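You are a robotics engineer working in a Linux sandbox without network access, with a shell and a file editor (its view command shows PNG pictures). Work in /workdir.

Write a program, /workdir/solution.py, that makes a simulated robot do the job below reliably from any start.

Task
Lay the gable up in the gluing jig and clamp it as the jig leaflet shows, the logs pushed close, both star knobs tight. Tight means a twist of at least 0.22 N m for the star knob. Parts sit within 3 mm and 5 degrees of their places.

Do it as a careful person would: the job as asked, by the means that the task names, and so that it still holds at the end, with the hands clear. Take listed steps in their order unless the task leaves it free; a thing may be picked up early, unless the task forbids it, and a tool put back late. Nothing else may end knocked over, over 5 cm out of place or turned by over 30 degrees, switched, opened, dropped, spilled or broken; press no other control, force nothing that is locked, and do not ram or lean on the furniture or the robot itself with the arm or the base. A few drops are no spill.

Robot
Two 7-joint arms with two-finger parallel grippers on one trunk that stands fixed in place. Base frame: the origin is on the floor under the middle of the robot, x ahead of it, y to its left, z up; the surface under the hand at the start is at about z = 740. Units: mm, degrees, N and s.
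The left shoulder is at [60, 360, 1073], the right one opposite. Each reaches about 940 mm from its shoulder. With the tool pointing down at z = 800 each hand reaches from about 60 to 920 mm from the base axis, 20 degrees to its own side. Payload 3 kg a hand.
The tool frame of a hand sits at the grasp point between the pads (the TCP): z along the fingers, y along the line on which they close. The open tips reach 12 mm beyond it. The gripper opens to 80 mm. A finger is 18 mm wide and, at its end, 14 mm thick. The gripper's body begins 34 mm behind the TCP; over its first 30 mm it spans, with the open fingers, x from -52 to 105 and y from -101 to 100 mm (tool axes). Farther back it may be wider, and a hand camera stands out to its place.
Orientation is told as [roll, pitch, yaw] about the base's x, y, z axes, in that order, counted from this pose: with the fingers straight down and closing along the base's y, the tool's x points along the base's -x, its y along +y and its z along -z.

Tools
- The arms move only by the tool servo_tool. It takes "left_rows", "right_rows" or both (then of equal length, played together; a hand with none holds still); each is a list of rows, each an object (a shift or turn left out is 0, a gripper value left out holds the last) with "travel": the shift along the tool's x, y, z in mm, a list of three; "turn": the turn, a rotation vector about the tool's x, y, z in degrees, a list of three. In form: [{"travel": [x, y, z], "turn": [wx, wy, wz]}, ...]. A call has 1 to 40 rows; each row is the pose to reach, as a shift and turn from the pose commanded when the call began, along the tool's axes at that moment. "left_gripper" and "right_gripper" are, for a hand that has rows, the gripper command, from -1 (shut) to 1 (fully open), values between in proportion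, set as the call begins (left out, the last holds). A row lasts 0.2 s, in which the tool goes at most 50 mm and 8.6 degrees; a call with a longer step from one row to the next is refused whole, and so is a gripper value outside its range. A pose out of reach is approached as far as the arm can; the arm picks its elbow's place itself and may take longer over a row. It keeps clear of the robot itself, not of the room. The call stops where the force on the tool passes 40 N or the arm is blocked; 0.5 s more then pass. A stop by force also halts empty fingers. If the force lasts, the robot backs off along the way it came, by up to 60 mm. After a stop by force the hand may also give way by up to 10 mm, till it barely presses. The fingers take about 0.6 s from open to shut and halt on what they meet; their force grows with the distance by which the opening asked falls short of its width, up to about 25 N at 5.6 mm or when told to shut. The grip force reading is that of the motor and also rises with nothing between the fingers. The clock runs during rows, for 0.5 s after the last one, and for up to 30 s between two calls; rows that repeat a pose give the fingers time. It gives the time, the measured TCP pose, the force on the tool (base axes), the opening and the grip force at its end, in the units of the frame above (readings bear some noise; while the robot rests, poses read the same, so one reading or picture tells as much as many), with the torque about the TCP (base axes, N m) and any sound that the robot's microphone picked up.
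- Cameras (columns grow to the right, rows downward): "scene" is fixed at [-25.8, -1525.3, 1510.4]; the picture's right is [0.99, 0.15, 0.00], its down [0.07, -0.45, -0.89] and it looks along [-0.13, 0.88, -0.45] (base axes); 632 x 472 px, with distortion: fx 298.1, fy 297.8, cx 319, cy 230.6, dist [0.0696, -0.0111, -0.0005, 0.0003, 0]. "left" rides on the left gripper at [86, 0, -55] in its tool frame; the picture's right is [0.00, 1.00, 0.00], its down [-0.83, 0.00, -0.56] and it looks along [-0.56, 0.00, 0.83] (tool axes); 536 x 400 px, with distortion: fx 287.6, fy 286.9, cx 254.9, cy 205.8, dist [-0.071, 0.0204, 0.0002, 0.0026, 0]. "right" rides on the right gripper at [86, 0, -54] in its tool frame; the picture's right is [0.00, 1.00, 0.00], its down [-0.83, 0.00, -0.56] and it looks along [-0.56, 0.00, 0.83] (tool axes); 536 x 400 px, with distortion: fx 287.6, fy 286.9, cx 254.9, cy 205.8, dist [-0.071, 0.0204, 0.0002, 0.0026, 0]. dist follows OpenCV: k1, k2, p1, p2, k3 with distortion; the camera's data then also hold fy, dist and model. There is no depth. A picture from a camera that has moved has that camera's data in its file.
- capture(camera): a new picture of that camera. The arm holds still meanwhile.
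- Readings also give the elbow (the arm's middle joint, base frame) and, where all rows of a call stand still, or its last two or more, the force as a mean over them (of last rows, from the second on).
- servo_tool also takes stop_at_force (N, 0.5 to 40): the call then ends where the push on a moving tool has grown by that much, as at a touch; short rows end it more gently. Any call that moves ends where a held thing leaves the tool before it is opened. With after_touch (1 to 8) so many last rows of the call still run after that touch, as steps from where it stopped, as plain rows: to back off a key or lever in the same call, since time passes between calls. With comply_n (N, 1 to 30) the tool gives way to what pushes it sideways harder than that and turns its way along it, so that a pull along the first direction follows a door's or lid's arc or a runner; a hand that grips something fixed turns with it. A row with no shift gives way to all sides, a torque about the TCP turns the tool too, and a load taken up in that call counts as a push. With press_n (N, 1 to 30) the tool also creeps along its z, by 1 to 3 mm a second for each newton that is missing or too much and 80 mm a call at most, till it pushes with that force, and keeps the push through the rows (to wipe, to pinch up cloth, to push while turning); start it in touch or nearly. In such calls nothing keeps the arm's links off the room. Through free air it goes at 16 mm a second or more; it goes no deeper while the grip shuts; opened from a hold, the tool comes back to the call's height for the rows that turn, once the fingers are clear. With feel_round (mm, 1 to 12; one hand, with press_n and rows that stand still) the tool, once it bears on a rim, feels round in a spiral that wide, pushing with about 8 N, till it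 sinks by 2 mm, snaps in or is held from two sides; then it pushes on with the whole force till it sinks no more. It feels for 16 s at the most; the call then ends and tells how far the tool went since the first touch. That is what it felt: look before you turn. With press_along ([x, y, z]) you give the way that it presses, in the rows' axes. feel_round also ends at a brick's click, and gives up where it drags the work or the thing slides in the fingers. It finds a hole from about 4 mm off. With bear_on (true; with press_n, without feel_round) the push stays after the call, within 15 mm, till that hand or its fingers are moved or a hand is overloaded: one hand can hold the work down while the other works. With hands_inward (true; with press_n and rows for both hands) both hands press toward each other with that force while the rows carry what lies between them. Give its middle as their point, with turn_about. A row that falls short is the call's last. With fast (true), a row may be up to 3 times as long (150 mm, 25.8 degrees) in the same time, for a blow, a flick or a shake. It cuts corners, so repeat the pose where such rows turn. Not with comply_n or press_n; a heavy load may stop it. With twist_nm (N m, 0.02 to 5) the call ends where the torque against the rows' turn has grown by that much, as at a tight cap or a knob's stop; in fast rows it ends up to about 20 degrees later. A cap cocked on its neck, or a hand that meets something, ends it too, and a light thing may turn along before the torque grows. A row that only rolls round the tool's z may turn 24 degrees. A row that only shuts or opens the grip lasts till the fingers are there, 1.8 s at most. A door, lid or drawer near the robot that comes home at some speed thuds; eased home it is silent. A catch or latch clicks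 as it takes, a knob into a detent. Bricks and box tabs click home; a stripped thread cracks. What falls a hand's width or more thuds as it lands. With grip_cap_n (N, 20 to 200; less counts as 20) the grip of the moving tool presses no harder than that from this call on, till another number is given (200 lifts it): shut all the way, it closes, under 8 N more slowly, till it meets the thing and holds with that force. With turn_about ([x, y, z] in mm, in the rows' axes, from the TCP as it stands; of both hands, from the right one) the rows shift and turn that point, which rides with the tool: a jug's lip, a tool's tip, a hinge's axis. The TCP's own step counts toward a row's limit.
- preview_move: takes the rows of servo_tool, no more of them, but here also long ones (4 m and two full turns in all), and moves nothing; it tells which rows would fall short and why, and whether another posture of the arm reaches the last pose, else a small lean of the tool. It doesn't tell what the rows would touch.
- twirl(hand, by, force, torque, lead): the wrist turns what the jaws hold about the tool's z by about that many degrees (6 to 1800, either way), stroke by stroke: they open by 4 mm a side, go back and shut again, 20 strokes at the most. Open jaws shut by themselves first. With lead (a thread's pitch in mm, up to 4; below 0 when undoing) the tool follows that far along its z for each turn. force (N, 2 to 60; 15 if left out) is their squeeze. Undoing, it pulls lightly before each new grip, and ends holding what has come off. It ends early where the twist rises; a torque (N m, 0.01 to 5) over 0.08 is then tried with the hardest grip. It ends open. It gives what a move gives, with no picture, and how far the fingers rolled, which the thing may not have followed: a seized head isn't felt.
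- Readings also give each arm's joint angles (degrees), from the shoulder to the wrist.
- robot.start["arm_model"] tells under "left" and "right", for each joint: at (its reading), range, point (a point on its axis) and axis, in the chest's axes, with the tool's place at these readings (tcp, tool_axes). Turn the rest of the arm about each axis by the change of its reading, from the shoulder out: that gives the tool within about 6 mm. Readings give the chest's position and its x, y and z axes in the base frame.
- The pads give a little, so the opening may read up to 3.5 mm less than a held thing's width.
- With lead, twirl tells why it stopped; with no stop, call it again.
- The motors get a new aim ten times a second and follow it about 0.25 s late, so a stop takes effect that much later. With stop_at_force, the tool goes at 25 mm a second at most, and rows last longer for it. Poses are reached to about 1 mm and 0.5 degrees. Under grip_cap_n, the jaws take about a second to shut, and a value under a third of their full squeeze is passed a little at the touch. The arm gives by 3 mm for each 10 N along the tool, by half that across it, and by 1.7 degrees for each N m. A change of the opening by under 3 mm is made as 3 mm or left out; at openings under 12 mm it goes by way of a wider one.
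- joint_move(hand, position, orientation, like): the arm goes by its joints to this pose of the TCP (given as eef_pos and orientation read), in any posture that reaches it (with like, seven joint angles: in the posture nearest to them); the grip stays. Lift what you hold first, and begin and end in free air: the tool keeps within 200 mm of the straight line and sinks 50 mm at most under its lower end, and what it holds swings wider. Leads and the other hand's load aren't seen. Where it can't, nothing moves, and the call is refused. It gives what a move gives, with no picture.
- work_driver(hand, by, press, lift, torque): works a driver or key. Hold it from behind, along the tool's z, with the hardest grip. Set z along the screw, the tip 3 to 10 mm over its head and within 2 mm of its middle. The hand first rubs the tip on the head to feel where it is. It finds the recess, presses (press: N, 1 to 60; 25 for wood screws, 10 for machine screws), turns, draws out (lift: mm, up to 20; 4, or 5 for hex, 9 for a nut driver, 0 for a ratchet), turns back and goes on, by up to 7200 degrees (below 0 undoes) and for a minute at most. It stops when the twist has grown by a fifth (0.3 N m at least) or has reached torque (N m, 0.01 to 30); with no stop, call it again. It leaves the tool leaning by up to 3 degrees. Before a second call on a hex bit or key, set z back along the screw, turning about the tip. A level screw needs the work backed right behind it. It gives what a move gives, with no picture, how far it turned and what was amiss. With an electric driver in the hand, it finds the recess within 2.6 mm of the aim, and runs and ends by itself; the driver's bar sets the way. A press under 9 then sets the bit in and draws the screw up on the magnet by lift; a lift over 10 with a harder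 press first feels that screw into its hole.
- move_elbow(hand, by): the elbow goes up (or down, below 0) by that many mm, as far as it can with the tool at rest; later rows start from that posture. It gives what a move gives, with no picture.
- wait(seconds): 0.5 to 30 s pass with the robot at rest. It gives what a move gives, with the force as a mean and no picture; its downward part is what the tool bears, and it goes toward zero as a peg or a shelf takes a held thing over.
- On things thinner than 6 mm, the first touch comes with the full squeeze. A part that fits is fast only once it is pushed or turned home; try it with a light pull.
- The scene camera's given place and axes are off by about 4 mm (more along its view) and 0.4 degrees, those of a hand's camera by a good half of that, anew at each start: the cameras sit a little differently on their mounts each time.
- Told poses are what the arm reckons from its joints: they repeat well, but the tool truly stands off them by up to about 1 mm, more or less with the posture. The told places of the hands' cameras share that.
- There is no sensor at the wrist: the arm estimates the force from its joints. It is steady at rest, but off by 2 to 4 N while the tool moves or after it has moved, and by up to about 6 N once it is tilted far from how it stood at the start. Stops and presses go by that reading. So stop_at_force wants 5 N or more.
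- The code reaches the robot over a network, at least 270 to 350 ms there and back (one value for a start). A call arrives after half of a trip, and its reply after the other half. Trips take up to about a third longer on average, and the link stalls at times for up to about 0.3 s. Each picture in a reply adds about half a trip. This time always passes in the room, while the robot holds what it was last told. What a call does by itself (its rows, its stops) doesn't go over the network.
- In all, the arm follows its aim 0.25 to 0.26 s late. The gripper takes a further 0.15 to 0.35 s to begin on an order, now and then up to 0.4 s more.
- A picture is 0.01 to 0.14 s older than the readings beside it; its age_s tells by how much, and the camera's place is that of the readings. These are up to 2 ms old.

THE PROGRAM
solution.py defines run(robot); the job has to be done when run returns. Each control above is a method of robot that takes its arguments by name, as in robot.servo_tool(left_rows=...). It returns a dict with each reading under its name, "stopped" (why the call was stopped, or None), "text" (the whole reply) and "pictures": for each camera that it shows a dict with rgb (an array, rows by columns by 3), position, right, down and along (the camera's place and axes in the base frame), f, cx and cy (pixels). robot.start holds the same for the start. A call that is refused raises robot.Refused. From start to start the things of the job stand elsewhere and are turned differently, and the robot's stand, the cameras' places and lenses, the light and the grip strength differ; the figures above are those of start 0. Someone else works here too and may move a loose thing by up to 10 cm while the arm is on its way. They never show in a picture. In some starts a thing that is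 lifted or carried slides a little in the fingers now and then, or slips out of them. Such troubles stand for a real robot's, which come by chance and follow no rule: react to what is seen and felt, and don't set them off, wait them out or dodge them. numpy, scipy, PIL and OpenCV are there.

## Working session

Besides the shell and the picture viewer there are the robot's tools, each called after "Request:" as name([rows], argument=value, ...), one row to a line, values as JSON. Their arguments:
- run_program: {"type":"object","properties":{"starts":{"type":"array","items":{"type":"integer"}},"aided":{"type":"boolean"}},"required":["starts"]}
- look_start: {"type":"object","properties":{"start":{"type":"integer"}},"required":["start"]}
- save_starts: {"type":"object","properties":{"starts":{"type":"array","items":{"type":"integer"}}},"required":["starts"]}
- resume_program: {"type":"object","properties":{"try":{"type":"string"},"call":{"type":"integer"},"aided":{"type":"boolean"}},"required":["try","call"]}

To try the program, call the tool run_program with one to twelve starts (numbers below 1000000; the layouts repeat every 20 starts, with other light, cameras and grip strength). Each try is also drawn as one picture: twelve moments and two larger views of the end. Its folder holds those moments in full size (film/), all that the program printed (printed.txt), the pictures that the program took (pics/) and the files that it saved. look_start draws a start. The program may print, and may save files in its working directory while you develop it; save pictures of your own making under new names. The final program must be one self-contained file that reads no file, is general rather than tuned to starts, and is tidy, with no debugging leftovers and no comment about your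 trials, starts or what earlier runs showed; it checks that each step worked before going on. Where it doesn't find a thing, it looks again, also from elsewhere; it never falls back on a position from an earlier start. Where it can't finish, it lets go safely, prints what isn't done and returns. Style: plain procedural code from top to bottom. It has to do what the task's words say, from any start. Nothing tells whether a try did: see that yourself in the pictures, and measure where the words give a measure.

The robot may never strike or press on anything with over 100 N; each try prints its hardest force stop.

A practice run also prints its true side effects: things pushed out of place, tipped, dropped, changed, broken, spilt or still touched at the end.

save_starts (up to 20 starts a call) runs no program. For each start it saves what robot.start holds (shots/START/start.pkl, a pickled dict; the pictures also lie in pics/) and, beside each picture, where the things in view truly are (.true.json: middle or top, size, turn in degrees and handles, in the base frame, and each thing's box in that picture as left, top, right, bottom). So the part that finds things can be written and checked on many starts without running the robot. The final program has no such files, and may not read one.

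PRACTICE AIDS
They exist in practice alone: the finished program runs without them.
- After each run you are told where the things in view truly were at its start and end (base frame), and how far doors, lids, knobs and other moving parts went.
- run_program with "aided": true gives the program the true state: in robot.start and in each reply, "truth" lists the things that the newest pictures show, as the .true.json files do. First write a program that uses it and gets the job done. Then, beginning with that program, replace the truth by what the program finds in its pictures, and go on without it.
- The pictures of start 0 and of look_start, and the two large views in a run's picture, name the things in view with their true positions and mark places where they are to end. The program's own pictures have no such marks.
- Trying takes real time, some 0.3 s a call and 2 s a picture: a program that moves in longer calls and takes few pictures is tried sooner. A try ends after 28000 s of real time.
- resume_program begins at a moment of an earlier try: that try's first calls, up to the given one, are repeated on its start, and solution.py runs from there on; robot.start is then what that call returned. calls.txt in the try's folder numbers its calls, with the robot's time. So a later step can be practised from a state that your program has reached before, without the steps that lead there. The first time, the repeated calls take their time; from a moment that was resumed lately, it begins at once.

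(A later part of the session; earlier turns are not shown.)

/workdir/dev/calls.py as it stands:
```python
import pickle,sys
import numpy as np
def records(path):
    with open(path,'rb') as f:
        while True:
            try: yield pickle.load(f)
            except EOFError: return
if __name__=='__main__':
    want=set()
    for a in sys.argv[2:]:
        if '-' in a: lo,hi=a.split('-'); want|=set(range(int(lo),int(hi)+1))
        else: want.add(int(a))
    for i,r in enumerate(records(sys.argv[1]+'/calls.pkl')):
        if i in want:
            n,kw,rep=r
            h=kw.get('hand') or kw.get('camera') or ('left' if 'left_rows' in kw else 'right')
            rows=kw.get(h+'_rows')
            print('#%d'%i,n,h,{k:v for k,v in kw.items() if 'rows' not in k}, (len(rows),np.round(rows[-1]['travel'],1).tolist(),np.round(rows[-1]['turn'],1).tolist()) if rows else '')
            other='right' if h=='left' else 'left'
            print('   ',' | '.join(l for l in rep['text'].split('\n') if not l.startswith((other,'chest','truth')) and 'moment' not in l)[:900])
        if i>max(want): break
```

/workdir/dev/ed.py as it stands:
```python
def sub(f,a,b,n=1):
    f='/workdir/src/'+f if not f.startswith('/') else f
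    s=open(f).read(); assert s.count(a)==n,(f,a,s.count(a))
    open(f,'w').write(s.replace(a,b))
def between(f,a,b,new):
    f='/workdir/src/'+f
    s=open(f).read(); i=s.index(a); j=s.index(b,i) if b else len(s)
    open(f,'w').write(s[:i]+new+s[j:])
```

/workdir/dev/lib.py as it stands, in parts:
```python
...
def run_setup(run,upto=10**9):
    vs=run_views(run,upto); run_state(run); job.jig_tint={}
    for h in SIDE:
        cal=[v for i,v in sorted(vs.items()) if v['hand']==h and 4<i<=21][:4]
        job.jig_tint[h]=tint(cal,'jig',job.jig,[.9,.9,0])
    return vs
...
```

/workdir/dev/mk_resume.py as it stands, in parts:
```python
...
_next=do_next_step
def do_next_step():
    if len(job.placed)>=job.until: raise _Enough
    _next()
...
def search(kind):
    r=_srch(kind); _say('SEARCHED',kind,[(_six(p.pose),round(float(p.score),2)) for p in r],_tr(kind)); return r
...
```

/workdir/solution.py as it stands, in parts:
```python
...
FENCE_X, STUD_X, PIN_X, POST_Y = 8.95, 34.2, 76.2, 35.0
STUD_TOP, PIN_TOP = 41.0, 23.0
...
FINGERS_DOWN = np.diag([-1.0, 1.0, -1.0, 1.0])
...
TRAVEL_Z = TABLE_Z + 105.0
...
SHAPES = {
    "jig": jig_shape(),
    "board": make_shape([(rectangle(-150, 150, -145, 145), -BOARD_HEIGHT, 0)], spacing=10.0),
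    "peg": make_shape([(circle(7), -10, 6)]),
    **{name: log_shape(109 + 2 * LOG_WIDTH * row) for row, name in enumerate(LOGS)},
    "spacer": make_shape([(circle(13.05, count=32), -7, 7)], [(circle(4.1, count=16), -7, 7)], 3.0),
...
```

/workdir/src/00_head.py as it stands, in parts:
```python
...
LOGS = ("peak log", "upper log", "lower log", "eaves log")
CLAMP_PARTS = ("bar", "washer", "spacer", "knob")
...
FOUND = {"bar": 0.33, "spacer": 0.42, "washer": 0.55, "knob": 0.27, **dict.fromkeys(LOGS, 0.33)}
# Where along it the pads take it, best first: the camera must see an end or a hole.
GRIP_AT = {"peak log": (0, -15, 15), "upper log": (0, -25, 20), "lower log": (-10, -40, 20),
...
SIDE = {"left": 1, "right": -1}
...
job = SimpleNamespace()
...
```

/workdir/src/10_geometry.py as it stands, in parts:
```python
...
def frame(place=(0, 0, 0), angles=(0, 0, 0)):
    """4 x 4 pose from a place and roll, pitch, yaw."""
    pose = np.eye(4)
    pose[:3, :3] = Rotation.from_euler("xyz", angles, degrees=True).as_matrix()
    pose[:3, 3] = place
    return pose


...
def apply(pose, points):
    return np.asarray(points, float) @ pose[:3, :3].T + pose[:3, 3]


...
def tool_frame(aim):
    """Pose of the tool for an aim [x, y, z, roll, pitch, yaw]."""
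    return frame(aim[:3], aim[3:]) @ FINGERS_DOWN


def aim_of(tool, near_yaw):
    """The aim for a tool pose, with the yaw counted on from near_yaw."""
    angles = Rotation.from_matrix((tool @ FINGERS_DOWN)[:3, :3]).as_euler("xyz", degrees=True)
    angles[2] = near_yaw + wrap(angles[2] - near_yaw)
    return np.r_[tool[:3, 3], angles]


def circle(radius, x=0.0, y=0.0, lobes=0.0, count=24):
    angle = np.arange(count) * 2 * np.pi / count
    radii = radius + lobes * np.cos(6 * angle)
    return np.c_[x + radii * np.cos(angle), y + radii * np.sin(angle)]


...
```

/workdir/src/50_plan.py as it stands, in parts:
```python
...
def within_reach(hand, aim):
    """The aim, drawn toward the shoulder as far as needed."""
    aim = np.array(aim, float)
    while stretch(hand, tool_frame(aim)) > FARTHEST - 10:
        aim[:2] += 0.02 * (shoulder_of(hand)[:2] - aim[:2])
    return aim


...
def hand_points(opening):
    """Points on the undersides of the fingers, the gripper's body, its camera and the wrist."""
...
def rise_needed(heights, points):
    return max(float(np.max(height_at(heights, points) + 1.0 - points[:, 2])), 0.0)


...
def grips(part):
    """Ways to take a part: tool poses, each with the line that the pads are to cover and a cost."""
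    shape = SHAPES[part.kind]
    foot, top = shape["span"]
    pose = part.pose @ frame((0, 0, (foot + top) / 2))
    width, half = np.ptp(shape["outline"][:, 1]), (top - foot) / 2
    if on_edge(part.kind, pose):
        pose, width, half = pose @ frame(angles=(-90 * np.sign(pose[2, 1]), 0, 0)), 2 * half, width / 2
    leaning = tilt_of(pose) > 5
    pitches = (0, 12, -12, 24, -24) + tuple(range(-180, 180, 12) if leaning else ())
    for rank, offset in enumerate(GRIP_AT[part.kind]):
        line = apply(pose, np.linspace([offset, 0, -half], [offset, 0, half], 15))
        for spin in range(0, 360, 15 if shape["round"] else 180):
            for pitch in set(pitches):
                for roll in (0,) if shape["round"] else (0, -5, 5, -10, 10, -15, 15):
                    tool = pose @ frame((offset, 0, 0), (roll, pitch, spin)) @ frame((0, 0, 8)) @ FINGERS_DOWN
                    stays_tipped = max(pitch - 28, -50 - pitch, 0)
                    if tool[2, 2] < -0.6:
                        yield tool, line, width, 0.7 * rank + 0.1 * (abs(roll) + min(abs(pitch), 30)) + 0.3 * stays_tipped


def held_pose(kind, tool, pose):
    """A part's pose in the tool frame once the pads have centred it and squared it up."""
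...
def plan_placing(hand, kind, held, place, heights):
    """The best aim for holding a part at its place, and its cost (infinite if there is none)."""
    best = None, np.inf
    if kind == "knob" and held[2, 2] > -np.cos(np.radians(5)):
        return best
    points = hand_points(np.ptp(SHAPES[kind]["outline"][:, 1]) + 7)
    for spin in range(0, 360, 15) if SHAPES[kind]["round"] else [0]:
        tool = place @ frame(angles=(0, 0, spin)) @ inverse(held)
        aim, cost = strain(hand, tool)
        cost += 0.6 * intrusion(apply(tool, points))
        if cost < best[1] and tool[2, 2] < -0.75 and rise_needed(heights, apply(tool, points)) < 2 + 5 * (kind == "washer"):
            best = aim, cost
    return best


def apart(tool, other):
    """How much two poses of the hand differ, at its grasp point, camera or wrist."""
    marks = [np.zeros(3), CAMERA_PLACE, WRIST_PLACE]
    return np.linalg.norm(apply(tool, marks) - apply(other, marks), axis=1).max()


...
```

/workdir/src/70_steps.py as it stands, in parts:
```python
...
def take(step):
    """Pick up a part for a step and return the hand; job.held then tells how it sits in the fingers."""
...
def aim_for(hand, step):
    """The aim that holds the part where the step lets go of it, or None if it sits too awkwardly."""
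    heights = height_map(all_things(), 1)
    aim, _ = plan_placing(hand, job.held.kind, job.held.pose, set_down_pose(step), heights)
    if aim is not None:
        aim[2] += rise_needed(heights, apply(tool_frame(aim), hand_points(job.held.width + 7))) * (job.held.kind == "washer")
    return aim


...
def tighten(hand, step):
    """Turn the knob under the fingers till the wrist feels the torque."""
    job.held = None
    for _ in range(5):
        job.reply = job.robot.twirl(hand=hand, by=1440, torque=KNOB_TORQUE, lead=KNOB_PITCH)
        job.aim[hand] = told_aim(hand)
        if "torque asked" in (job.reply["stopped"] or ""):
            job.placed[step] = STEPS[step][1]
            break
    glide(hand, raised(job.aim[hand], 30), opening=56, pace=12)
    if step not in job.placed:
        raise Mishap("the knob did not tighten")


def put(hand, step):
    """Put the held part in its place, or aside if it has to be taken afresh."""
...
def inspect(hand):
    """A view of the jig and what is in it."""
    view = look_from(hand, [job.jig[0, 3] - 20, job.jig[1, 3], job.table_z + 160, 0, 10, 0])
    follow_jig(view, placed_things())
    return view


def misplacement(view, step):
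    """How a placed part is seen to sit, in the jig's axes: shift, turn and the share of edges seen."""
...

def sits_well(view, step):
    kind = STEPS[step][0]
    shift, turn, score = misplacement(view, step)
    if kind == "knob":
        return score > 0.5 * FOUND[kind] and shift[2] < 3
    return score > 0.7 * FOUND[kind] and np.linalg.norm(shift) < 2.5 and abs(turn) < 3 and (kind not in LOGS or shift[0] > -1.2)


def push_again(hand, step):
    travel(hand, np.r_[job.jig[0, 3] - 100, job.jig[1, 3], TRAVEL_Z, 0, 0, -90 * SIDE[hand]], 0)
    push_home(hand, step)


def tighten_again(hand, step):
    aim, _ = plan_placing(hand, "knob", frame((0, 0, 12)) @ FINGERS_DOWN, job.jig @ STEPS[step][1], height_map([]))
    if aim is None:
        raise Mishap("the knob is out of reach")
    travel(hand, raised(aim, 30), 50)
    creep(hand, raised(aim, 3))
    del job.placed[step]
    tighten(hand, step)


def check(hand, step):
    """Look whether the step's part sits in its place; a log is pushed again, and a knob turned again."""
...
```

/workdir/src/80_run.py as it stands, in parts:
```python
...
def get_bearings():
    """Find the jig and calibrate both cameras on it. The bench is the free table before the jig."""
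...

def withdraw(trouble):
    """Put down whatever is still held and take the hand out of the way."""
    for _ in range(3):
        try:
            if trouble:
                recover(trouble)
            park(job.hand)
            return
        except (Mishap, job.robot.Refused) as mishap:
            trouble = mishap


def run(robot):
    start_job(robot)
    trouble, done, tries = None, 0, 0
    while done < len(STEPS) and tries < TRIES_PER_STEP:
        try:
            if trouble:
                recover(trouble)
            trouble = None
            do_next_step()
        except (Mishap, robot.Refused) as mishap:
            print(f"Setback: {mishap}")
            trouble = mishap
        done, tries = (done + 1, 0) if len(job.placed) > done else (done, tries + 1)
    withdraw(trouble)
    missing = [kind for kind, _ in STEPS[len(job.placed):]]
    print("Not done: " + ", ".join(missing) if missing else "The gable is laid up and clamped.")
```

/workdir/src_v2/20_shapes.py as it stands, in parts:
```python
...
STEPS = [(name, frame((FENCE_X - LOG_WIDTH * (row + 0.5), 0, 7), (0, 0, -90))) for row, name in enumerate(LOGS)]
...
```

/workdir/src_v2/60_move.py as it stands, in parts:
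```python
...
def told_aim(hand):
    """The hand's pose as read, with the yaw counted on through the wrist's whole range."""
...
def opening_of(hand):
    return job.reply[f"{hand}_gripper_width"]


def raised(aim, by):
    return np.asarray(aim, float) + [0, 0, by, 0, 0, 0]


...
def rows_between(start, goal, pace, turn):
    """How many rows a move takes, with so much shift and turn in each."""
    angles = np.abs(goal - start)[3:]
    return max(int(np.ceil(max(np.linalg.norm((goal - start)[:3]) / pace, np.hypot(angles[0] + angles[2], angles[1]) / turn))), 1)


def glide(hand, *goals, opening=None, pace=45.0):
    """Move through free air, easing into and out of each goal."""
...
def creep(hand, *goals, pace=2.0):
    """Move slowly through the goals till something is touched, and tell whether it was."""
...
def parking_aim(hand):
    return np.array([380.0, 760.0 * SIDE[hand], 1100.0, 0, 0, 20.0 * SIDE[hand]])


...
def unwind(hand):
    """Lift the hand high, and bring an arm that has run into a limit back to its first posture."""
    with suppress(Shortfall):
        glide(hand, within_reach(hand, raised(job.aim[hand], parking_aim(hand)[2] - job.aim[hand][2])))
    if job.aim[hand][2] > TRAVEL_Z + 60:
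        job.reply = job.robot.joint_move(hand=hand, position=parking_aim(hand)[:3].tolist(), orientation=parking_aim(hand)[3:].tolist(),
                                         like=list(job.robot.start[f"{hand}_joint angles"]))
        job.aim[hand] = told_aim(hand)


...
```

Request:
resume_program(try="016_start179", call=141, aided=true)

```text
start 179: the program ran to its end; ended at 456 s after 61 calls; force stops 0; side effects: none; picture: runs/019_start179/film.png
truly, at the start (base frame, mm): eaves mitered log middle [525.0, 321.0, 756.0], turned -90.0 degrees; lower mitered log middle [353.0, 288.0, 756.0], turned -90.0 degrees; upper mitered log middle [564.0, 303.0, 756.0], turned 85.0 degrees; peak mitered log middle [645.0, 380.0, 756.0], turned 123.0 degrees; heel spacer middle [415.0, -381.0, 756.0], turned 126.0 degrees; clamping bar middle [512.0, -391.0, 755.0], turned 77.0 degrees; thick washer middle [520.0, -195.0, 758.0], turned -90.0 degrees; heel spacer middle [657.0, -286.0, 753.0], turned 90.0 degrees; clamping bar middle [450.0, -265.0, 755.0], turned -90.0 degrees; thick washer middle [520.0, -265.0, 758.0], turned -90.0 degrees; star knob middle [629.0, -234.0, 759.0], turned -38.0 degrees; star knob middle [327.0, -335.0, 750.0], turned 128.0 degrees; gable stock board middle [500.0, 325.0, 744.0], turned -90.0 degrees; clamp board middle [500.0, -285.0, 751.0], turned -90.0 degrees; jig leaflet middle [772.0, 78.0, 873.0], turned -92.0 degrees; gluing jig middle [520.0, 20.0, 771.0], turned -90.0 degrees
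truly, at the end (base frame, mm): eaves mitered log middle [460.0, 21.0, 768.0], turned -90.0 degrees; lower mitered log middle [480.0, 20.0, 768.0], turned -90.0 degrees; upper mitered log middle [499.0, 20.0, 768.0], turned -90.0 degrees; peak mitered log middle [519.0, 20.0, 768.0], turned -90.0 degrees; heel spacer middle [596.0, 55.0, 768.0], turned 166.0 degrees; clamping bar middle [512.0, -391.0, 755.0], turned 77.0 degrees; thick washer middle [520.0, -195.0, 758.0], turned -90.0 degrees; heel spacer middle [596.0, -15.0, 768.0], turned 106.0 degrees; clamping bar middle [450.0, -265.0, 755.0], turned -90.0 degrees; star knob middle [629.0, -234.0, 759.0], turned -38.0 degrees; star knob middle [327.0, -335.0, 750.0], turned 128.0 degrees; gluing jig middle [520.0, 20.0, 771.0], turned -90.0 degrees; jig leaflet middle [772.0, 78.0, 873.0], turned -92.0 degrees; gable stock board middle [500.0, 325.0, 744.0], turned -90.0 degrees; clamp board middle [500.0, -285.0, 751.0], turned -90.0 degrees
truly, parts that move: gift box front wall turns from 90 (shut) to 0 (open) degrees: -0 at the start, -0 to -0 on the way, -0 at the end
ENOUGH 6
```

Request:
resume_program(try="016_start174", call=305, aided=true)

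```text
start 174: the program ran to its end; ended at 935 s after 75 calls; force stops 0; side effects: none; picture: runs/020_start174/film.png
truly, at the start (base frame, mm): eaves mitered log middle [500.0, 418.0, 756.0], turned 93.0 degrees; lower mitered log middle [377.0, 393.0, 756.0], turned -76.0 degrees; upper mitered log middle [451.0, 352.0, 756.0], turned -97.0 degrees; peak mitered log middle [673.0, 448.0, 751.0], turned 70.0 degrees; clamping bar middle [406.0, -170.0, 755.0], turned -90.0 degrees; thick washer middle [536.0, -100.0, 758.0], turned -90.0 degrees; heel spacer middle [602.0, -298.0, 756.0], turned -142.0 degrees; clamping bar middle [490.0, -255.0, 755.0], turned 86.0 degrees; thick washer middle [536.0, -170.0, 758.0], turned -90.0 degrees; star knob middle [587.0, -152.0, 759.0], turned -126.0 degrees; star knob middle [472.0, -125.0, 759.0], turned -23.0 degrees; clamp board middle [516.0, -190.0, 751.0], turned -90.0 degrees; gable stock board middle [500.0, 425.0, 744.0], turned -90.0 degrees; bed leaflet middle [789.0, -300.0, 873.0], turned -90.0 degrees; gluing jig middle [520.0, 120.0, 771.0], turned -90.0 degrees; jig leaflet middle [785.0, 170.0, 873.0], turned -90.0 degrees
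truly, at the end (base frame, mm): eaves mitered log middle [460.0, 120.0, 768.0], turned -90.0 degrees; lower mitered log middle [480.0, 120.0, 768.0], turned -90.0 degrees; upper mitered log middle [499.0, 120.0, 768.0], turned -90.0 degrees; peak mitered log middle [519.0, 120.0, 768.0], turned -90.0 degrees; heel spacer middle [596.0, 155.0, 768.0], turned 12.0 degrees; clamping bar middle [406.0, -170.0, 755.0], turned -90.0 degrees; thick washer middle [536.0, -100.0, 758.0], turned -90.0 degrees; heel spacer middle [596.0, 85.0, 768.0], turned 165.0 degrees; clamping bar middle [490.0, -255.0, 755.0], turned 86.0 degrees; star knob middle [587.0, -152.0, 759.0], turned -126.0 degrees; star knob middle [472.0, -125.0, 759.0], turned -23.0 degrees; gluing jig middle [520.0, 120.0, 771.0], turned -90.0 degrees; jig leaflet middle [800.0, 170.0, 873.0], turned -91.0 degrees; gable stock board middle [500.0, 425.0, 744.0], turned -90.0 degrees; clamp board middle [516.0, -190.0, 751.0], turned -90.0 degrees
Setback: the spacer is no longer where it was
ENOUGH 6
```

Request:
resume_program(try="016_start172", call=429, aided=true)

```text
start 172: the program ran to its end; ended at 1148 s after 55 calls; force stops 0; side effects: none; picture: runs/021_start172/film.png
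truly, at the start (base frame, mm): eaves mitered log middle [631.0, 354.0, 756.0], turned -98.0 degrees; lower mitered log middle [491.0, 398.0, 756.0], turned -92.0 degrees; upper mitered log middle [684.0, 366.0, 756.0], turned -92.0 degrees; peak mitered log middle [726.0, 285.0, 756.0], turned 89.0 degrees; heel spacer middle [494.0, -302.0, 756.0], turned -166.0 degrees; clamping bar middle [492.0, -172.0, 755.0], turned -86.0 degrees; thick washer middle [620.0, -145.0, 758.0], turned -90.0 degrees; heel spacer middle [719.0, -185.0, 756.0], turned -106.0 degrees; clamping bar middle [435.0, -294.0, 746.0], turned -89.0 degrees; thick washer middle [620.0, -215.0, 758.0], turned -90.0 degrees; star knob middle [745.0, -344.0, 759.0], turned 33.0 degrees; star knob middle [632.0, -392.0, 751.0], turned -90.0 degrees; gable stock board middle [595.0, 382.0, 744.0], turned -92.0 degrees; clamp board middle [600.0, -235.0, 751.0], turned -90.0 degrees; gluing jig middle [620.0, 70.0, 771.0], turned -90.0 degrees; jig leaflet middle [875.0, 105.0, 873.0], turned -91.0 degrees
truly, at the end (base frame, mm): eaves mitered log middle [560.0, 70.0, 768.0], turned -90.0 degrees; lower mitered log middle [580.0, 70.0, 768.0], turned -90.0 degrees; upper mitered log middle [599.0, 70.0, 768.0], turned -90.0 degrees; peak mitered log middle [619.0, 70.0, 768.0], turned -90.0 degrees; heel spacer middle [696.0, 105.0, 768.0], turned -134.0 degrees; clamping bar middle [628.0, 35.0, 781.0], turned 0.0 degrees; thick washer middle [620.0, -145.0, 758.0], turned -90.0 degrees; heel spacer middle [696.0, 35.0, 768.0], turned 126.0 degrees; clamping bar middle [627.0, 105.0, 781.0], turned 0.0 degrees; star knob middle [745.0, -344.0, 759.0], turned 33.0 degrees; star knob middle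 [632.0, -392.0, 751.0], turned -90.0 degrees; gluing jig middle [620.0, 70.0, 771.0], turned -90.0 degrees; jig leaflet middle [875.0, 105.0, 873.0], turned -91.0 degrees; clamp board middle [600.0, -235.0, 751.0], turned -90.0 degrees; gable stock board middle [595.0, 382.0, 744.0], turned -92.0 degrees
ENOUGH 8
```

Request:
resume_program(try="016_start163", call=508, aided=true)

```text
start 163: the program ran to its end; ended at 1723 s after 69 calls; force stops 0; side effects: none; picture: runs/022_start163/film.png
truly, at the start (base frame, mm): eaves mitered log middle [649.0, 256.0, 756.0], turned -90.0 degrees; lower mitered log middle [510.0, 228.0, 756.0], turned 106.0 degrees; upper mitered log middle [713.0, 272.0, 756.0], turned -89.0 degrees; peak mitered log middle [582.0, 285.0, 756.0], turned -89.0 degrees; heel spacer middle [541.0, -447.0, 756.0], turned 147.0 degrees; clamping bar middle [540.0, -315.0, 755.0], turned -90.0 degrees; thick washer middle [670.0, -245.0, 758.0], turned -90.0 degrees; heel spacer middle [652.0, -493.0, 747.0], turned -110.0 degrees; clamping bar middle [600.0, -315.0, 755.0], turned -90.0 degrees; thick washer middle [670.0, -315.0, 758.0], turned -90.0 degrees; star knob middle [763.0, -309.0, 759.0], turned 72.0 degrees; star knob middle [816.0, -426.0, 753.0], turned 115.0 degrees; gable stock board middle [622.0, 282.0, 744.0], turned -89.0 degrees; clamp board middle [650.0, -335.0, 751.0], turned -90.0 degrees; gluing jig middle [670.0, -30.0, 771.0], turned -90.0 degrees; jig leaflet middle [919.0, 10.0, 873.0], turned -92.0 degrees
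truly, at the end (base frame, mm): eaves mitered log middle [609.0, -30.0, 768.0], turned -90.0 degrees; lower mitered log middle [628.0, -30.0, 768.0], turned -90.0 degrees; upper mitered log middle [648.0, -30.0, 768.0], turned -90.0 degrees; peak mitered log middle [668.0, -30.0, 768.0], turned -90.0 degrees; heel spacer middle [745.0, 5.0, 768.0], turned -167.0 degrees; clamping bar middle [677.0, 6.0, 781.0], turned 0.0 degrees; thick washer middle [702.0, 5.0, 789.0], turned -67.0 degrees; heel spacer middle [745.0, -65.0, 768.0], turned 15.0 degrees; clamping bar middle [676.0, -65.0, 781.0], turned 0.0 degrees; thick washer middle [702.0, -65.0, 789.0], turned 83.0 degrees; star knob middle [703.0, 5.0, 801.0], turned 15.0 degrees; star knob middle [703.0, -65.0, 801.0], turned 34.0 degrees; gluing jig middle [669.0, -30.0, 771.0], turned -90.0 degrees; jig leaflet middle [919.0, 10.0, 873.0], turned -92.0 degrees; clamp board middle [650.0, -335.0, 751.0], turned -90.0 degrees; gable stock board middle [622.0, 282.0, 744.0], turned -89.0 degrees
ENOUGH 12
```

```bash
cd /workdir; export OMP_NUM_THREADS=1; cat > dev/t_leaf.py <<'E'
import sys; sys.path.insert(0,'/workdir/dev')
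from calls import records
for run in sys.argv[1:]:
    last={}; out=[]
    for i,r in enumerate(records(run+'/calls.pkl')):
        rep=r if i==0 else r[2]
        for t in rep.get('truth') or []:
            if 'leaflet' in t['name'] or 'gluing' in t['name'] or 'board' in t['name']:
                c=t['centre']
                if t['name'] in last and max(abs(a-b) for a,b in zip(c,last[t['name']]))>1.5: out.append('#%d %s %s->%s'%(i,t['name'],last[t['name']],c)); last[t['name']]=c
                last.setdefault(t['name'],c)
    if out: print(run,out)
E
python dev/t_leaf.py runs/016_start174 runs/020_start174; grep -v "     fit\|  jig\|CHECK\| held " runs/020_start174/trace.txt | cut -c1-210 | sed 's/, /,/g'; grep -v "     fit\|  jig\|CHECK\| held " runs/022_start163/trace.txt | cut -c1-210 | sed 's/, /,/g'
```

```text
runs/016_start174 ['#69 jig leaflet [785.0, 170.0, 873.0]->[790.0, 170.0, 873.0]', '#97 jig leaflet [790.0, 170.0, 873.0]->[793.0, 170.0, 873.0]', '#111 jig leaflet [793.0, 170.0, 873.0]->[800.0, 170.0, 873.0]']
 772 #8   loose bar [490,-255,756,0,0,86] 0.78 | bar [407,-170,756,0,0,-90] 0.69 | washer [537,-170,760,0,0,0] 0.83 | washer [536,-100,760,0,0,-1] 0.79 | spacer [358,-124,754,-15,24,146] 0.69 | knob [587,-151,7
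 772 #8 SEARCHED spacer [([357.7,-124.2,753.9,-14.8,23.9,146.3],0.69),([587.5,100.7,790.2,0.0,-0.0,0.1],0.47)] [([358.0,-124.0,753.0],-30.0,29)]
 796 #13 MISHAP in look_closer the spacer is no longer where it was
 814 #22   loose bar [490,-255,756,0,0,86] 0.76 | bar [407,-170,756,0,0,-90] 0.70 | washer [537,-170,760,0,0,0] 0.82 | washer [536,-100,760,0,0,0] 0.79 | spacer [358,-124,754,-19,21,136] 0.68 | knob [587,-152,7
 814 #22 SEARCHED spacer [([357.7,-124.2,753.8,-19.4,20.7,135.7],0.68)] [([358.0,-124.0,753.0],-30.0,29),([594.0,121.0,768.0],92.0,180)]
 831 #26 closer spacer [357.7,-123.9,754.3,-19.0,21.4,137.3] 0.71 [([358.0,-124.0,753.0],-30.0,29),([594.0,121.0,768.0],92.0,180)]
 831 #26 grasp spacer right [353.9,-124.0,762.1,-10.6,-26.4,23.4] open 40.1 cost 2.57 
 835 #28 grasp spacer right [353.8,-123.9,761.1,-3.1,-29.9,6.8] open 40.1 cost 2.69 
 844 #32 TOOK spacer [0.4,0.0,7.8,179.9,-0.1,45.0] w 25.1
 856 #37 thread True [596.9,155.2,778.4,-0.1,-1.2,45.1] [596.7,154.7,777.9,-0.0,-1.4,45.0]
 874 #49   loose bar [490,-255,756,0,0,86] 0.76 | bar [407,-170,756,0,0,-90] 0.70 | washer [537,-170,760,0,0,0] 0.82 | washer [536,-100,760,0,0,0] 0.79 | knob [587,-152,761,0,0,-6] 0.59 | knob [472,-125,761,0,0
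 892 #57   loose bar [490,-255,756,0,0,86] 0.76 | bar [407,-170,756,0,0,-90] 0.70 | washer [537,-170,760,0,0,0] 0.82 | washer [536,-100,760,0,0,0] 0.79 | knob [587,-152,761,0,0,-6] 0.59 | knob [472,-125,761,0,0
 892 #57 SEARCHED spacer [([594.3,120.7,770.4,0.0,-0.1,0.3],0.77)] [([596.0,155.0,768.0],12.0,0),([594.0,121.0,768.0],92.0,180)]
 906 #60 grasp spacer left [594.4,121.0,778.0,0.1,0.1,-105.0] open 40.1 cost 1.37 
 914 #64 TOOK spacer [0.4,0.0,8.2,-179.8,0.0,74.7] w 24.5
 920 #68    stop servo_tool [596.1,84.7,800.7] F [0.1,-0.7,-0.2] w 24.5 stopped in row 6 (left hand): the force on the tool changed by as much as was asked; the commanded pose now li []
 928 #71 thread True [595.7,84.8,777.8,0.0,-0.8,-29.9] [595.9,84.6,776.7,-0.1,-0.7,-30.2]
1359 #8   loose 
1394 #16   loose knob [625,-34,793,90,61,180] 0.29
1444 #25   loose knob [625,-34,793,90,61,180] 0.29
1478 #34   loose knob [625,-34,793,90,61,180] 0.29
1478 #34 SEARCHED knob [([625.3,-33.5,793.1,90.4,60.6,179.7],0.29)] [([703.0,5.0,801.0],15.0,0),([625.0,-33.0,794.0],-180.0,90)]
1491 #38 closer knob [625.6,-33.3,793.2,88.9,60.7,179.2] 0.32 [([703.0,5.0,801.0],15.0,0),([625.0,-33.0,794.0],-180.0,90)]
1491 #38 grasp knob right [624.0,-23.9,799.5,-20.5,39.6,76.7] open 47.8 cost 19.11 
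1498 #40 grasp knob right [623.9,-24.0,799.4,-20.3,40.1,77.0] open 47.8 cost 19.12 
1507 #44 TOOK knob [3.6,0.0,10.5,-141.9,-31.6,123.7] w 34.7
1524 #52   loose knob [503,-32,751,0,0,-15] 0.61
1524 #52 ASIDE [('knob',[502.6,-32.0,751.0,-0.0,0.0,-14.8],np.float64(0.61))]
1524 #52 SEARCHED knob [([502.6,-32.0,751.0,-0.0,0.0,-14.8],0.61)] [([703.0,5.0,801.0],15.0,0),([503.0,-32.0,750.0],45.0,0)]
1529 #54 grasp knob right [502.8,-32.1,762.8,0.0,0.1,30.0] open 47.8 cost 1.27 
1538 #58 TOOK knob [-0.6,0.0,12.3,-180.0,0.0,-135.0] w 34.4
1545 #63 thread True [702.3,-65.2,820.3,-0.1,-1.3,29.2] [702.5,-65.4,813.0,0.0,-1.1,29.3]
1545 #64    stop twirl [703.8,-65.2,816.1] F [0.5,-0.5,0.6] w 53.9  ['fingers rolled: 1030.0']
1613 #65    stop twirl [703.3,-65.2,812.6] F [0.0,0.5,1.0] w 53.9  ['fingers rolled: 890.0']
1680 #66    stop twirl [702.9,-65.2,811.7] F [-0.1,-0.7,-0.8] w 53.9 the twist at the wrist rose to the torque asked for ['fingers rolled: 234.0']
```

```bash
cd /workdir; export OMP_NUM_THREADS=1 OPENBLAS_NUM_THREADS=1; cat > dev/t_chk.py <<'E'
exec(open('dev/lib.py').read())
import re,collections
R=collections.defaultdict(list)
for run in sorted(glob.glob('runs/015_*')+glob.glob('runs/010_*')+glob.glob('runs/009_*')):
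    if not os.path.exists(run+'/calls.pkl'): continue
    try: vs=run_setup(run)
    except Exception as e: print(run,e); continue
    done=0; last=''
    for l in open(run+'/trace.txt'):
        if '  jig ' in l: j=eval(re.search(r'jig (\[.*?\])',l)[1]); job.jig=frame(j[:3],j[3:])
        if ' CHECK ' in l or ' TOOK ' in l:
            if 'CHECK' in l and 'TOOK' in last:
                done+=1; n=int(l.split('#')[1].split()[0])
                if n not in vs or done>12: last=l; continue
                job.placed={s:STEPS[s][1] for s in range(done)}
                for s,tag in ((done-1,'there'),(done,'absent')):
                    if s<12:
                        sh,t,sc=misplacement(vs[n],s); R[(STEPS[s][0].split()[-1],tag)].append((sc,np.linalg.norm(sh[:2]),sh[2]))
            last=l
for k in sorted(R):
    a=np.array(R[k]); print(k,len(a),'score',np.round(np.percentile(a[:,0],[0,5,50,95,100]),2),'xy',np.round(np.percentile(a[:,1],[0,50,100]),1),'z',np.round(np.percentile(a[:,2],[0,50,100]),1))
E
python dev/t_chk.py
```

```text
('bar', 'absent') 32 score [0.07 0.09 0.11 0.16 0.17] xy [0.5 1.2 2.4] z [-0. -0.  0.]
('bar', 'there') 32 score [0.53 0.56 0.62 0.67 0.69] xy [0.  0.6 1.3] z [0.  0.1 0.1]
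('knob', 'absent') 32 score [0.12 0.12 0.14 0.16 0.17] xy [0.  0.  0.1] z [-0.9  1.1  6.4]
('knob', 'there') 32 score [0.45 0.48 0.56 0.63 0.64] xy [0.  0.1 0.4] z [-1.2 -0.6  1.1]
('log', 'absent') 51 score [0.21 0.32 0.35 0.38 0.42] xy [0.9 2.3 2.8] z [-0. -0.  0.]
('log', 'there') 68 score [0.49 0.59 0.67 0.72 0.74] xy [0.1 0.5 1.4] z [-0.1 -0.1  0. ]
('spacer', 'absent') 34 score [0.07 0.08 0.1  0.13 0.14] xy [0.7 1.5 2.4] z [-0. -0. -0.]
('spacer', 'there') 33 score [0.65 0.67 0.75 0.8  0.82] xy [0.1 0.7 1.6] z [0. 0. 0.]
('washer', 'absent') 32 score [0.12 0.13 0.19 0.24 0.26] xy [0.2 0.7 1.8] z [-0. -0.  0.]
('washer', 'there') 32 score [0.58 0.6  0.72 0.83 0.85] xy [0.2 0.8 1.7] z [-0.  0.  0.]
```

```bash
cd /workdir; cat > /tmp/e5.py <<'E'
import sys; sys.path.insert(0,'/workdir/dev')
from ed import *
F='70_steps.py'
between(F,'def sits_well','def push_again','''def sits_well(view, step):
    kind = STEPS[step][0]
    shift, turn, score = misplacement(view, step)
    pushed_close = kind not in LOGS or shift[0] > -1.2
    return score > SEEN_IN_PLACE and np.linalg.norm(shift[:2]) < 2.5 and shift[2] < 3 and abs(turn) < 3 and pushed_close


def is_on_its_post(hand, step):
    """Whether a part that was lost sits on its pin or stud all the same."""
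    return STEPS[step][0] in CLAMP_PARTS and misplacement(inspect(hand), step)[2] > SEEN_IN_PLACE


''')
sub(F,'''    creep(hand, raised(aim, 3))
    del job.placed[step]
''','''    creep(hand, raised(aim, 3))
    job.placed.pop(step, None)
''')
sub('00_head.py','''# Where along it''','''SEEN_IN_PLACE = 0.38
# Where along it''')
between('80_run.py','def do_next_step','def withdraw','''def do_next_step(after_mishap):
    if len(job.jig_level) < len(SIDE):
        get_bearings()
    step = len(job.placed)
    if not (after_mishap and is_on_its_post(job.hand, step)):
        put(take(step), step)
    elif STEPS[step][0] == "knob":
        tighten_again(job.hand, step)
    else:
        job.placed[step] = STEPS[step][1]
    if step in job.placed:
        check(job.hand, step)


''')
sub('80_run.py','''            trouble = None
            do_next_step()
''','''            do_next_step(after_mishap=bool(trouble))
            trouble = None
''')
E
python /tmp/e5.py; sed -i 's/def do_next_step():/def do_next_step(after_mishap):/; s/    _next()/    _next(after_mishap)/' dev/mk_resume.py; awk 'length>120 {print FILENAME":"FNR": "$0}' src/*
```

```text
src/10_geometry.py:116:         prisms += [(circle(4, PIN_X, y, count=12), 0, PIN_TOP - 0.6), (circle(4, STUD_X, y, count=12), 0, STUD_TOP - 1.5)]
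src/30_fit.py:94:     sure = (peak >= before) * (peak > after) * clear ** 2 / (clear ** 2 + 4) * np.exp(-4 * (askew[:, 2:-2] / (peak + 1e-6)) ** 2)
src/50_plan.py:105:                         yield tool, line, width, 0.7 * rank + 0.1 * (abs(roll) + min(abs(pitch), 30)) + 0.3 * stays_tipped
src/50_plan.py:131:         if cost < best[1] and tool[2, 2] < -0.75 and rise_needed(heights, apply(tool, points)) < 2 + 5 * (kind == "washer"):
src/50_plan.py:156:                 total += sum(max(6 - apart(tool, failed.tool) / 20, 0) for failed in job.failed_grasps if failed.hand == hand)
src/60_move.py:44:     return max(int(np.ceil(max(np.linalg.norm((goal - start)[:3]) / pace, np.hypot(angles[0] + angles[2], angles[1]) / turn))), 1)
src/60_move.py:100:         job.reply = job.robot.joint_move(hand=hand, position=parking_aim(hand)[:3].tolist(), orientation=parking_aim(hand)[3:].tolist(),
src/70_steps.py:21:     aims = [[x, y, job.table_z + 190, 0, 25, 0]] + [[x, y, job.table_z + 130, 0, 0, -turn * SIDE[hand]] for turn in (0, 90, 180)]
src/70_steps.py:156:     job.held = SimpleNamespace(kind=kind, width=opening_of(hand), pose=held_pose(kind, tool_frame(told_aim(hand)), part.pose))
src/70_steps.py:169:         starts = [view["tool"] @ frame((x, 0, z + 8), (0, pitch, 0)) @ frame((0, 0, -8)) @ held.pose for x, z, pitch in slides]
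src/70_steps.py:226:         aim[2] += rise_needed(heights, apply(tool_frame(aim), hand_points(job.held.width + 7))) * (job.held.kind == "washer")
src/70_steps.py:257:     start, goal = (aim_of(job.jig @ frame((x, 0, 16), (0, 0, -90 * SIDE[hand])) @ FINGERS_DOWN, 0) for x in (rear - 31, rear + 1.2))
```

```bash
cd /workdir; cat > /tmp/e6.py <<'E'
import sys; sys.path.insert(0,'/workdir/dev')
from ed import *
F='70_steps.py'
between(F,'def is_on_its_post','def push_again','''def is_on_its_post(hand, step):
    """Whether a part that was lost has dropped onto its pin or stud. A knob then still sits high."""
    kind = STEPS[step][0]
    if kind in LOGS:
        return False
    view = inspect(hand)
    return misplacement(view, step)[2] > SEEN_IN_PLACE if kind == "knob" else sits_well(view, step)


''')
sub('10_geometry.py','''        prisms += [(circle(4, PIN_X, y, count=12), 0, PIN_TOP - 0.6), (circle(4, STUD_X, y, count=12), 0, STUD_TOP - 1.5)]
''','''        prisms.append((circle(4, PIN_X, y, count=12), 0, PIN_TOP - 0.6))
        prisms.append((circle(4, STUD_X, y, count=12), 0, STUD_TOP - 1.5))
''')
sub('30_fit.py','''    sure = (peak >= before) * (peak > after) * clear ** 2 / (clear ** 2 + 4) * np.exp(-4 * (askew[:, 2:-2] / (peak + 1e-6)) ** 2)
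''','''    square = np.exp(-4 * (askew[:, 2:-2] / (peak + 1e-6)) ** 2)
    sure = (peak >= before) * (peak > after) * square * clear ** 2 / (clear ** 2 + 4)
''')
sub('50_plan.py','''                    stays_tipped = max(pitch - 28, -50 - pitch, 0)
                    if tool[2, 2] < -0.6:
                        yield tool, line, width, 0.7 * rank + 0.1 * (abs(roll) + min(abs(pitch), 30)) + 0.3 * stays_tipped
''','''                    askew, stays_tipped = abs(roll) + min(abs(pitch), 30), max(pitch - 28, -50 - pitch, 0)
                    if tool[2, 2] < -0.6:
                        yield tool, line, width, 0.7 * rank + 0.1 * askew + 0.3 * stays_tipped
''')
sub('50_plan.py','''    points = hand_points(np.ptp(SHAPES[kind]["outline"][:, 1]) + 7)
''','''    points = hand_points(np.ptp(SHAPES[kind]["outline"][:, 1]) + 7)
    may_drop = 7 if kind == "washer" else 2
''')
sub('50_plan.py','< 2 + 5 * (kind == "washer"):','< may_drop:')
sub('50_plan.py','''                total += sum(max(6 - apart(tool, failed.tool) / 20, 0) for failed in job.failed_grasps if failed.hand == hand)
''','''                total += sum(max(6 - apart(tool, failed.tool) / 20, 0)
                             for failed in job.failed_grasps if failed.hand == hand)
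''')
sub('60_move.py','''    angles = np.abs(goal - start)[3:]
    return max(int(np.ceil(max(np.linalg.norm((goal - start)[:3]) / pace, np.hypot(angles[0] + angles[2], angles[1]) / turn))), 1)
''','''    roll, pitch, yaw = np.abs(goal - start)[3:]
    return int(np.ceil(max(np.linalg.norm((goal - start)[:3]) / pace, np.hypot(roll + yaw, pitch) / turn, 1)))
''')
between('60_move.py','    with suppress(Shortfall):\n        glide(hand, within_reach(hand, raised(job.aim[hand], parking','        job.aim[hand] = told_aim(hand)\n\n\ndef use','''    parked = parking_aim(hand)
    with suppress(Shortfall):
        glide(hand, within_reach(hand, raised(job.aim[hand], parked[2] - job.aim[hand][2])))
    if job.aim[hand][2] > TRAVEL_Z + 60:
        job.reply = job.robot.joint_move(hand=hand, position=parked[:3].tolist(), orientation=parked[3:].tolist(),
                                         like=list(job.robot.start[f"{hand}_joint angles"]))
''')
sub(F,'''    aims = [[x, y, job.table_z + 190, 0, 25, 0]] + [[x, y, job.table_z + 130, 0, 0, -turn * SIDE[hand]] for turn in (0, 90, 180)]
''','''    aims = [[x, y, job.table_z + 190, 0, 25, 0]]
    aims += [[x, y, job.table_z + 130, 0, 0, -turn * SIDE[hand]] for turn in (0, 90, 180)]
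''')
sub(F,'''    job.held = SimpleNamespace(kind=kind, width=opening_of(hand), pose=held_pose(kind, tool_frame(told_aim(hand)), part.pose))
''','''    pose = held_pose(kind, tool_frame(told_aim(hand)), part.pose)
    job.held = SimpleNamespace(kind=kind, width=opening_of(hand), pose=pose)
''')
sub(F,'''        starts = [view["tool"] @ frame((x, 0, z + 8), (0, pitch, 0)) @ frame((0, 0, -8)) @ held.pose for x, z, pitch in slides]
''','''        starts = [view["tool"] @ frame((x, 0, z + 8), (0, pitch, 0)) @ frame((0, 0, -8)) @ held.pose
                  for x, z, pitch in slides]
''')
sub(F,'''    if aim is not None:
        aim[2] += rise_needed(heights, apply(tool_frame(aim), hand_points(job.held.width + 7))) * (job.held.kind == "washer")
''','''    if aim is not None and job.held.kind == "washer":
        aim[2] += rise_needed(heights, apply(tool_frame(aim), hand_points(job.held.width + 7)))
''')
sub(F,'''    start, goal = (aim_of(job.jig @ frame((x, 0, 16), (0, 0, -90 * SIDE[hand])) @ FINGERS_DOWN, 0) for x in (rear - 31, rear + 1.2))
''','''    start, goal = (aim_of(job.jig @ frame((x, 0, 16), (0, 0, -90 * SIDE[hand])) @ FINGERS_DOWN, 0)
                   for x in (rear - 31, rear + 1.2))
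''')
E
python /tmp/e6.py;  awk 'length>120 {print FILENAME":"FNR": "$0}' src/*; python dev/build.py dev/x_drop.py; python -m pyflakes solution.py 2>&1 | head
```

```text
1589 lines
python3.13: No module named pyflakes
```

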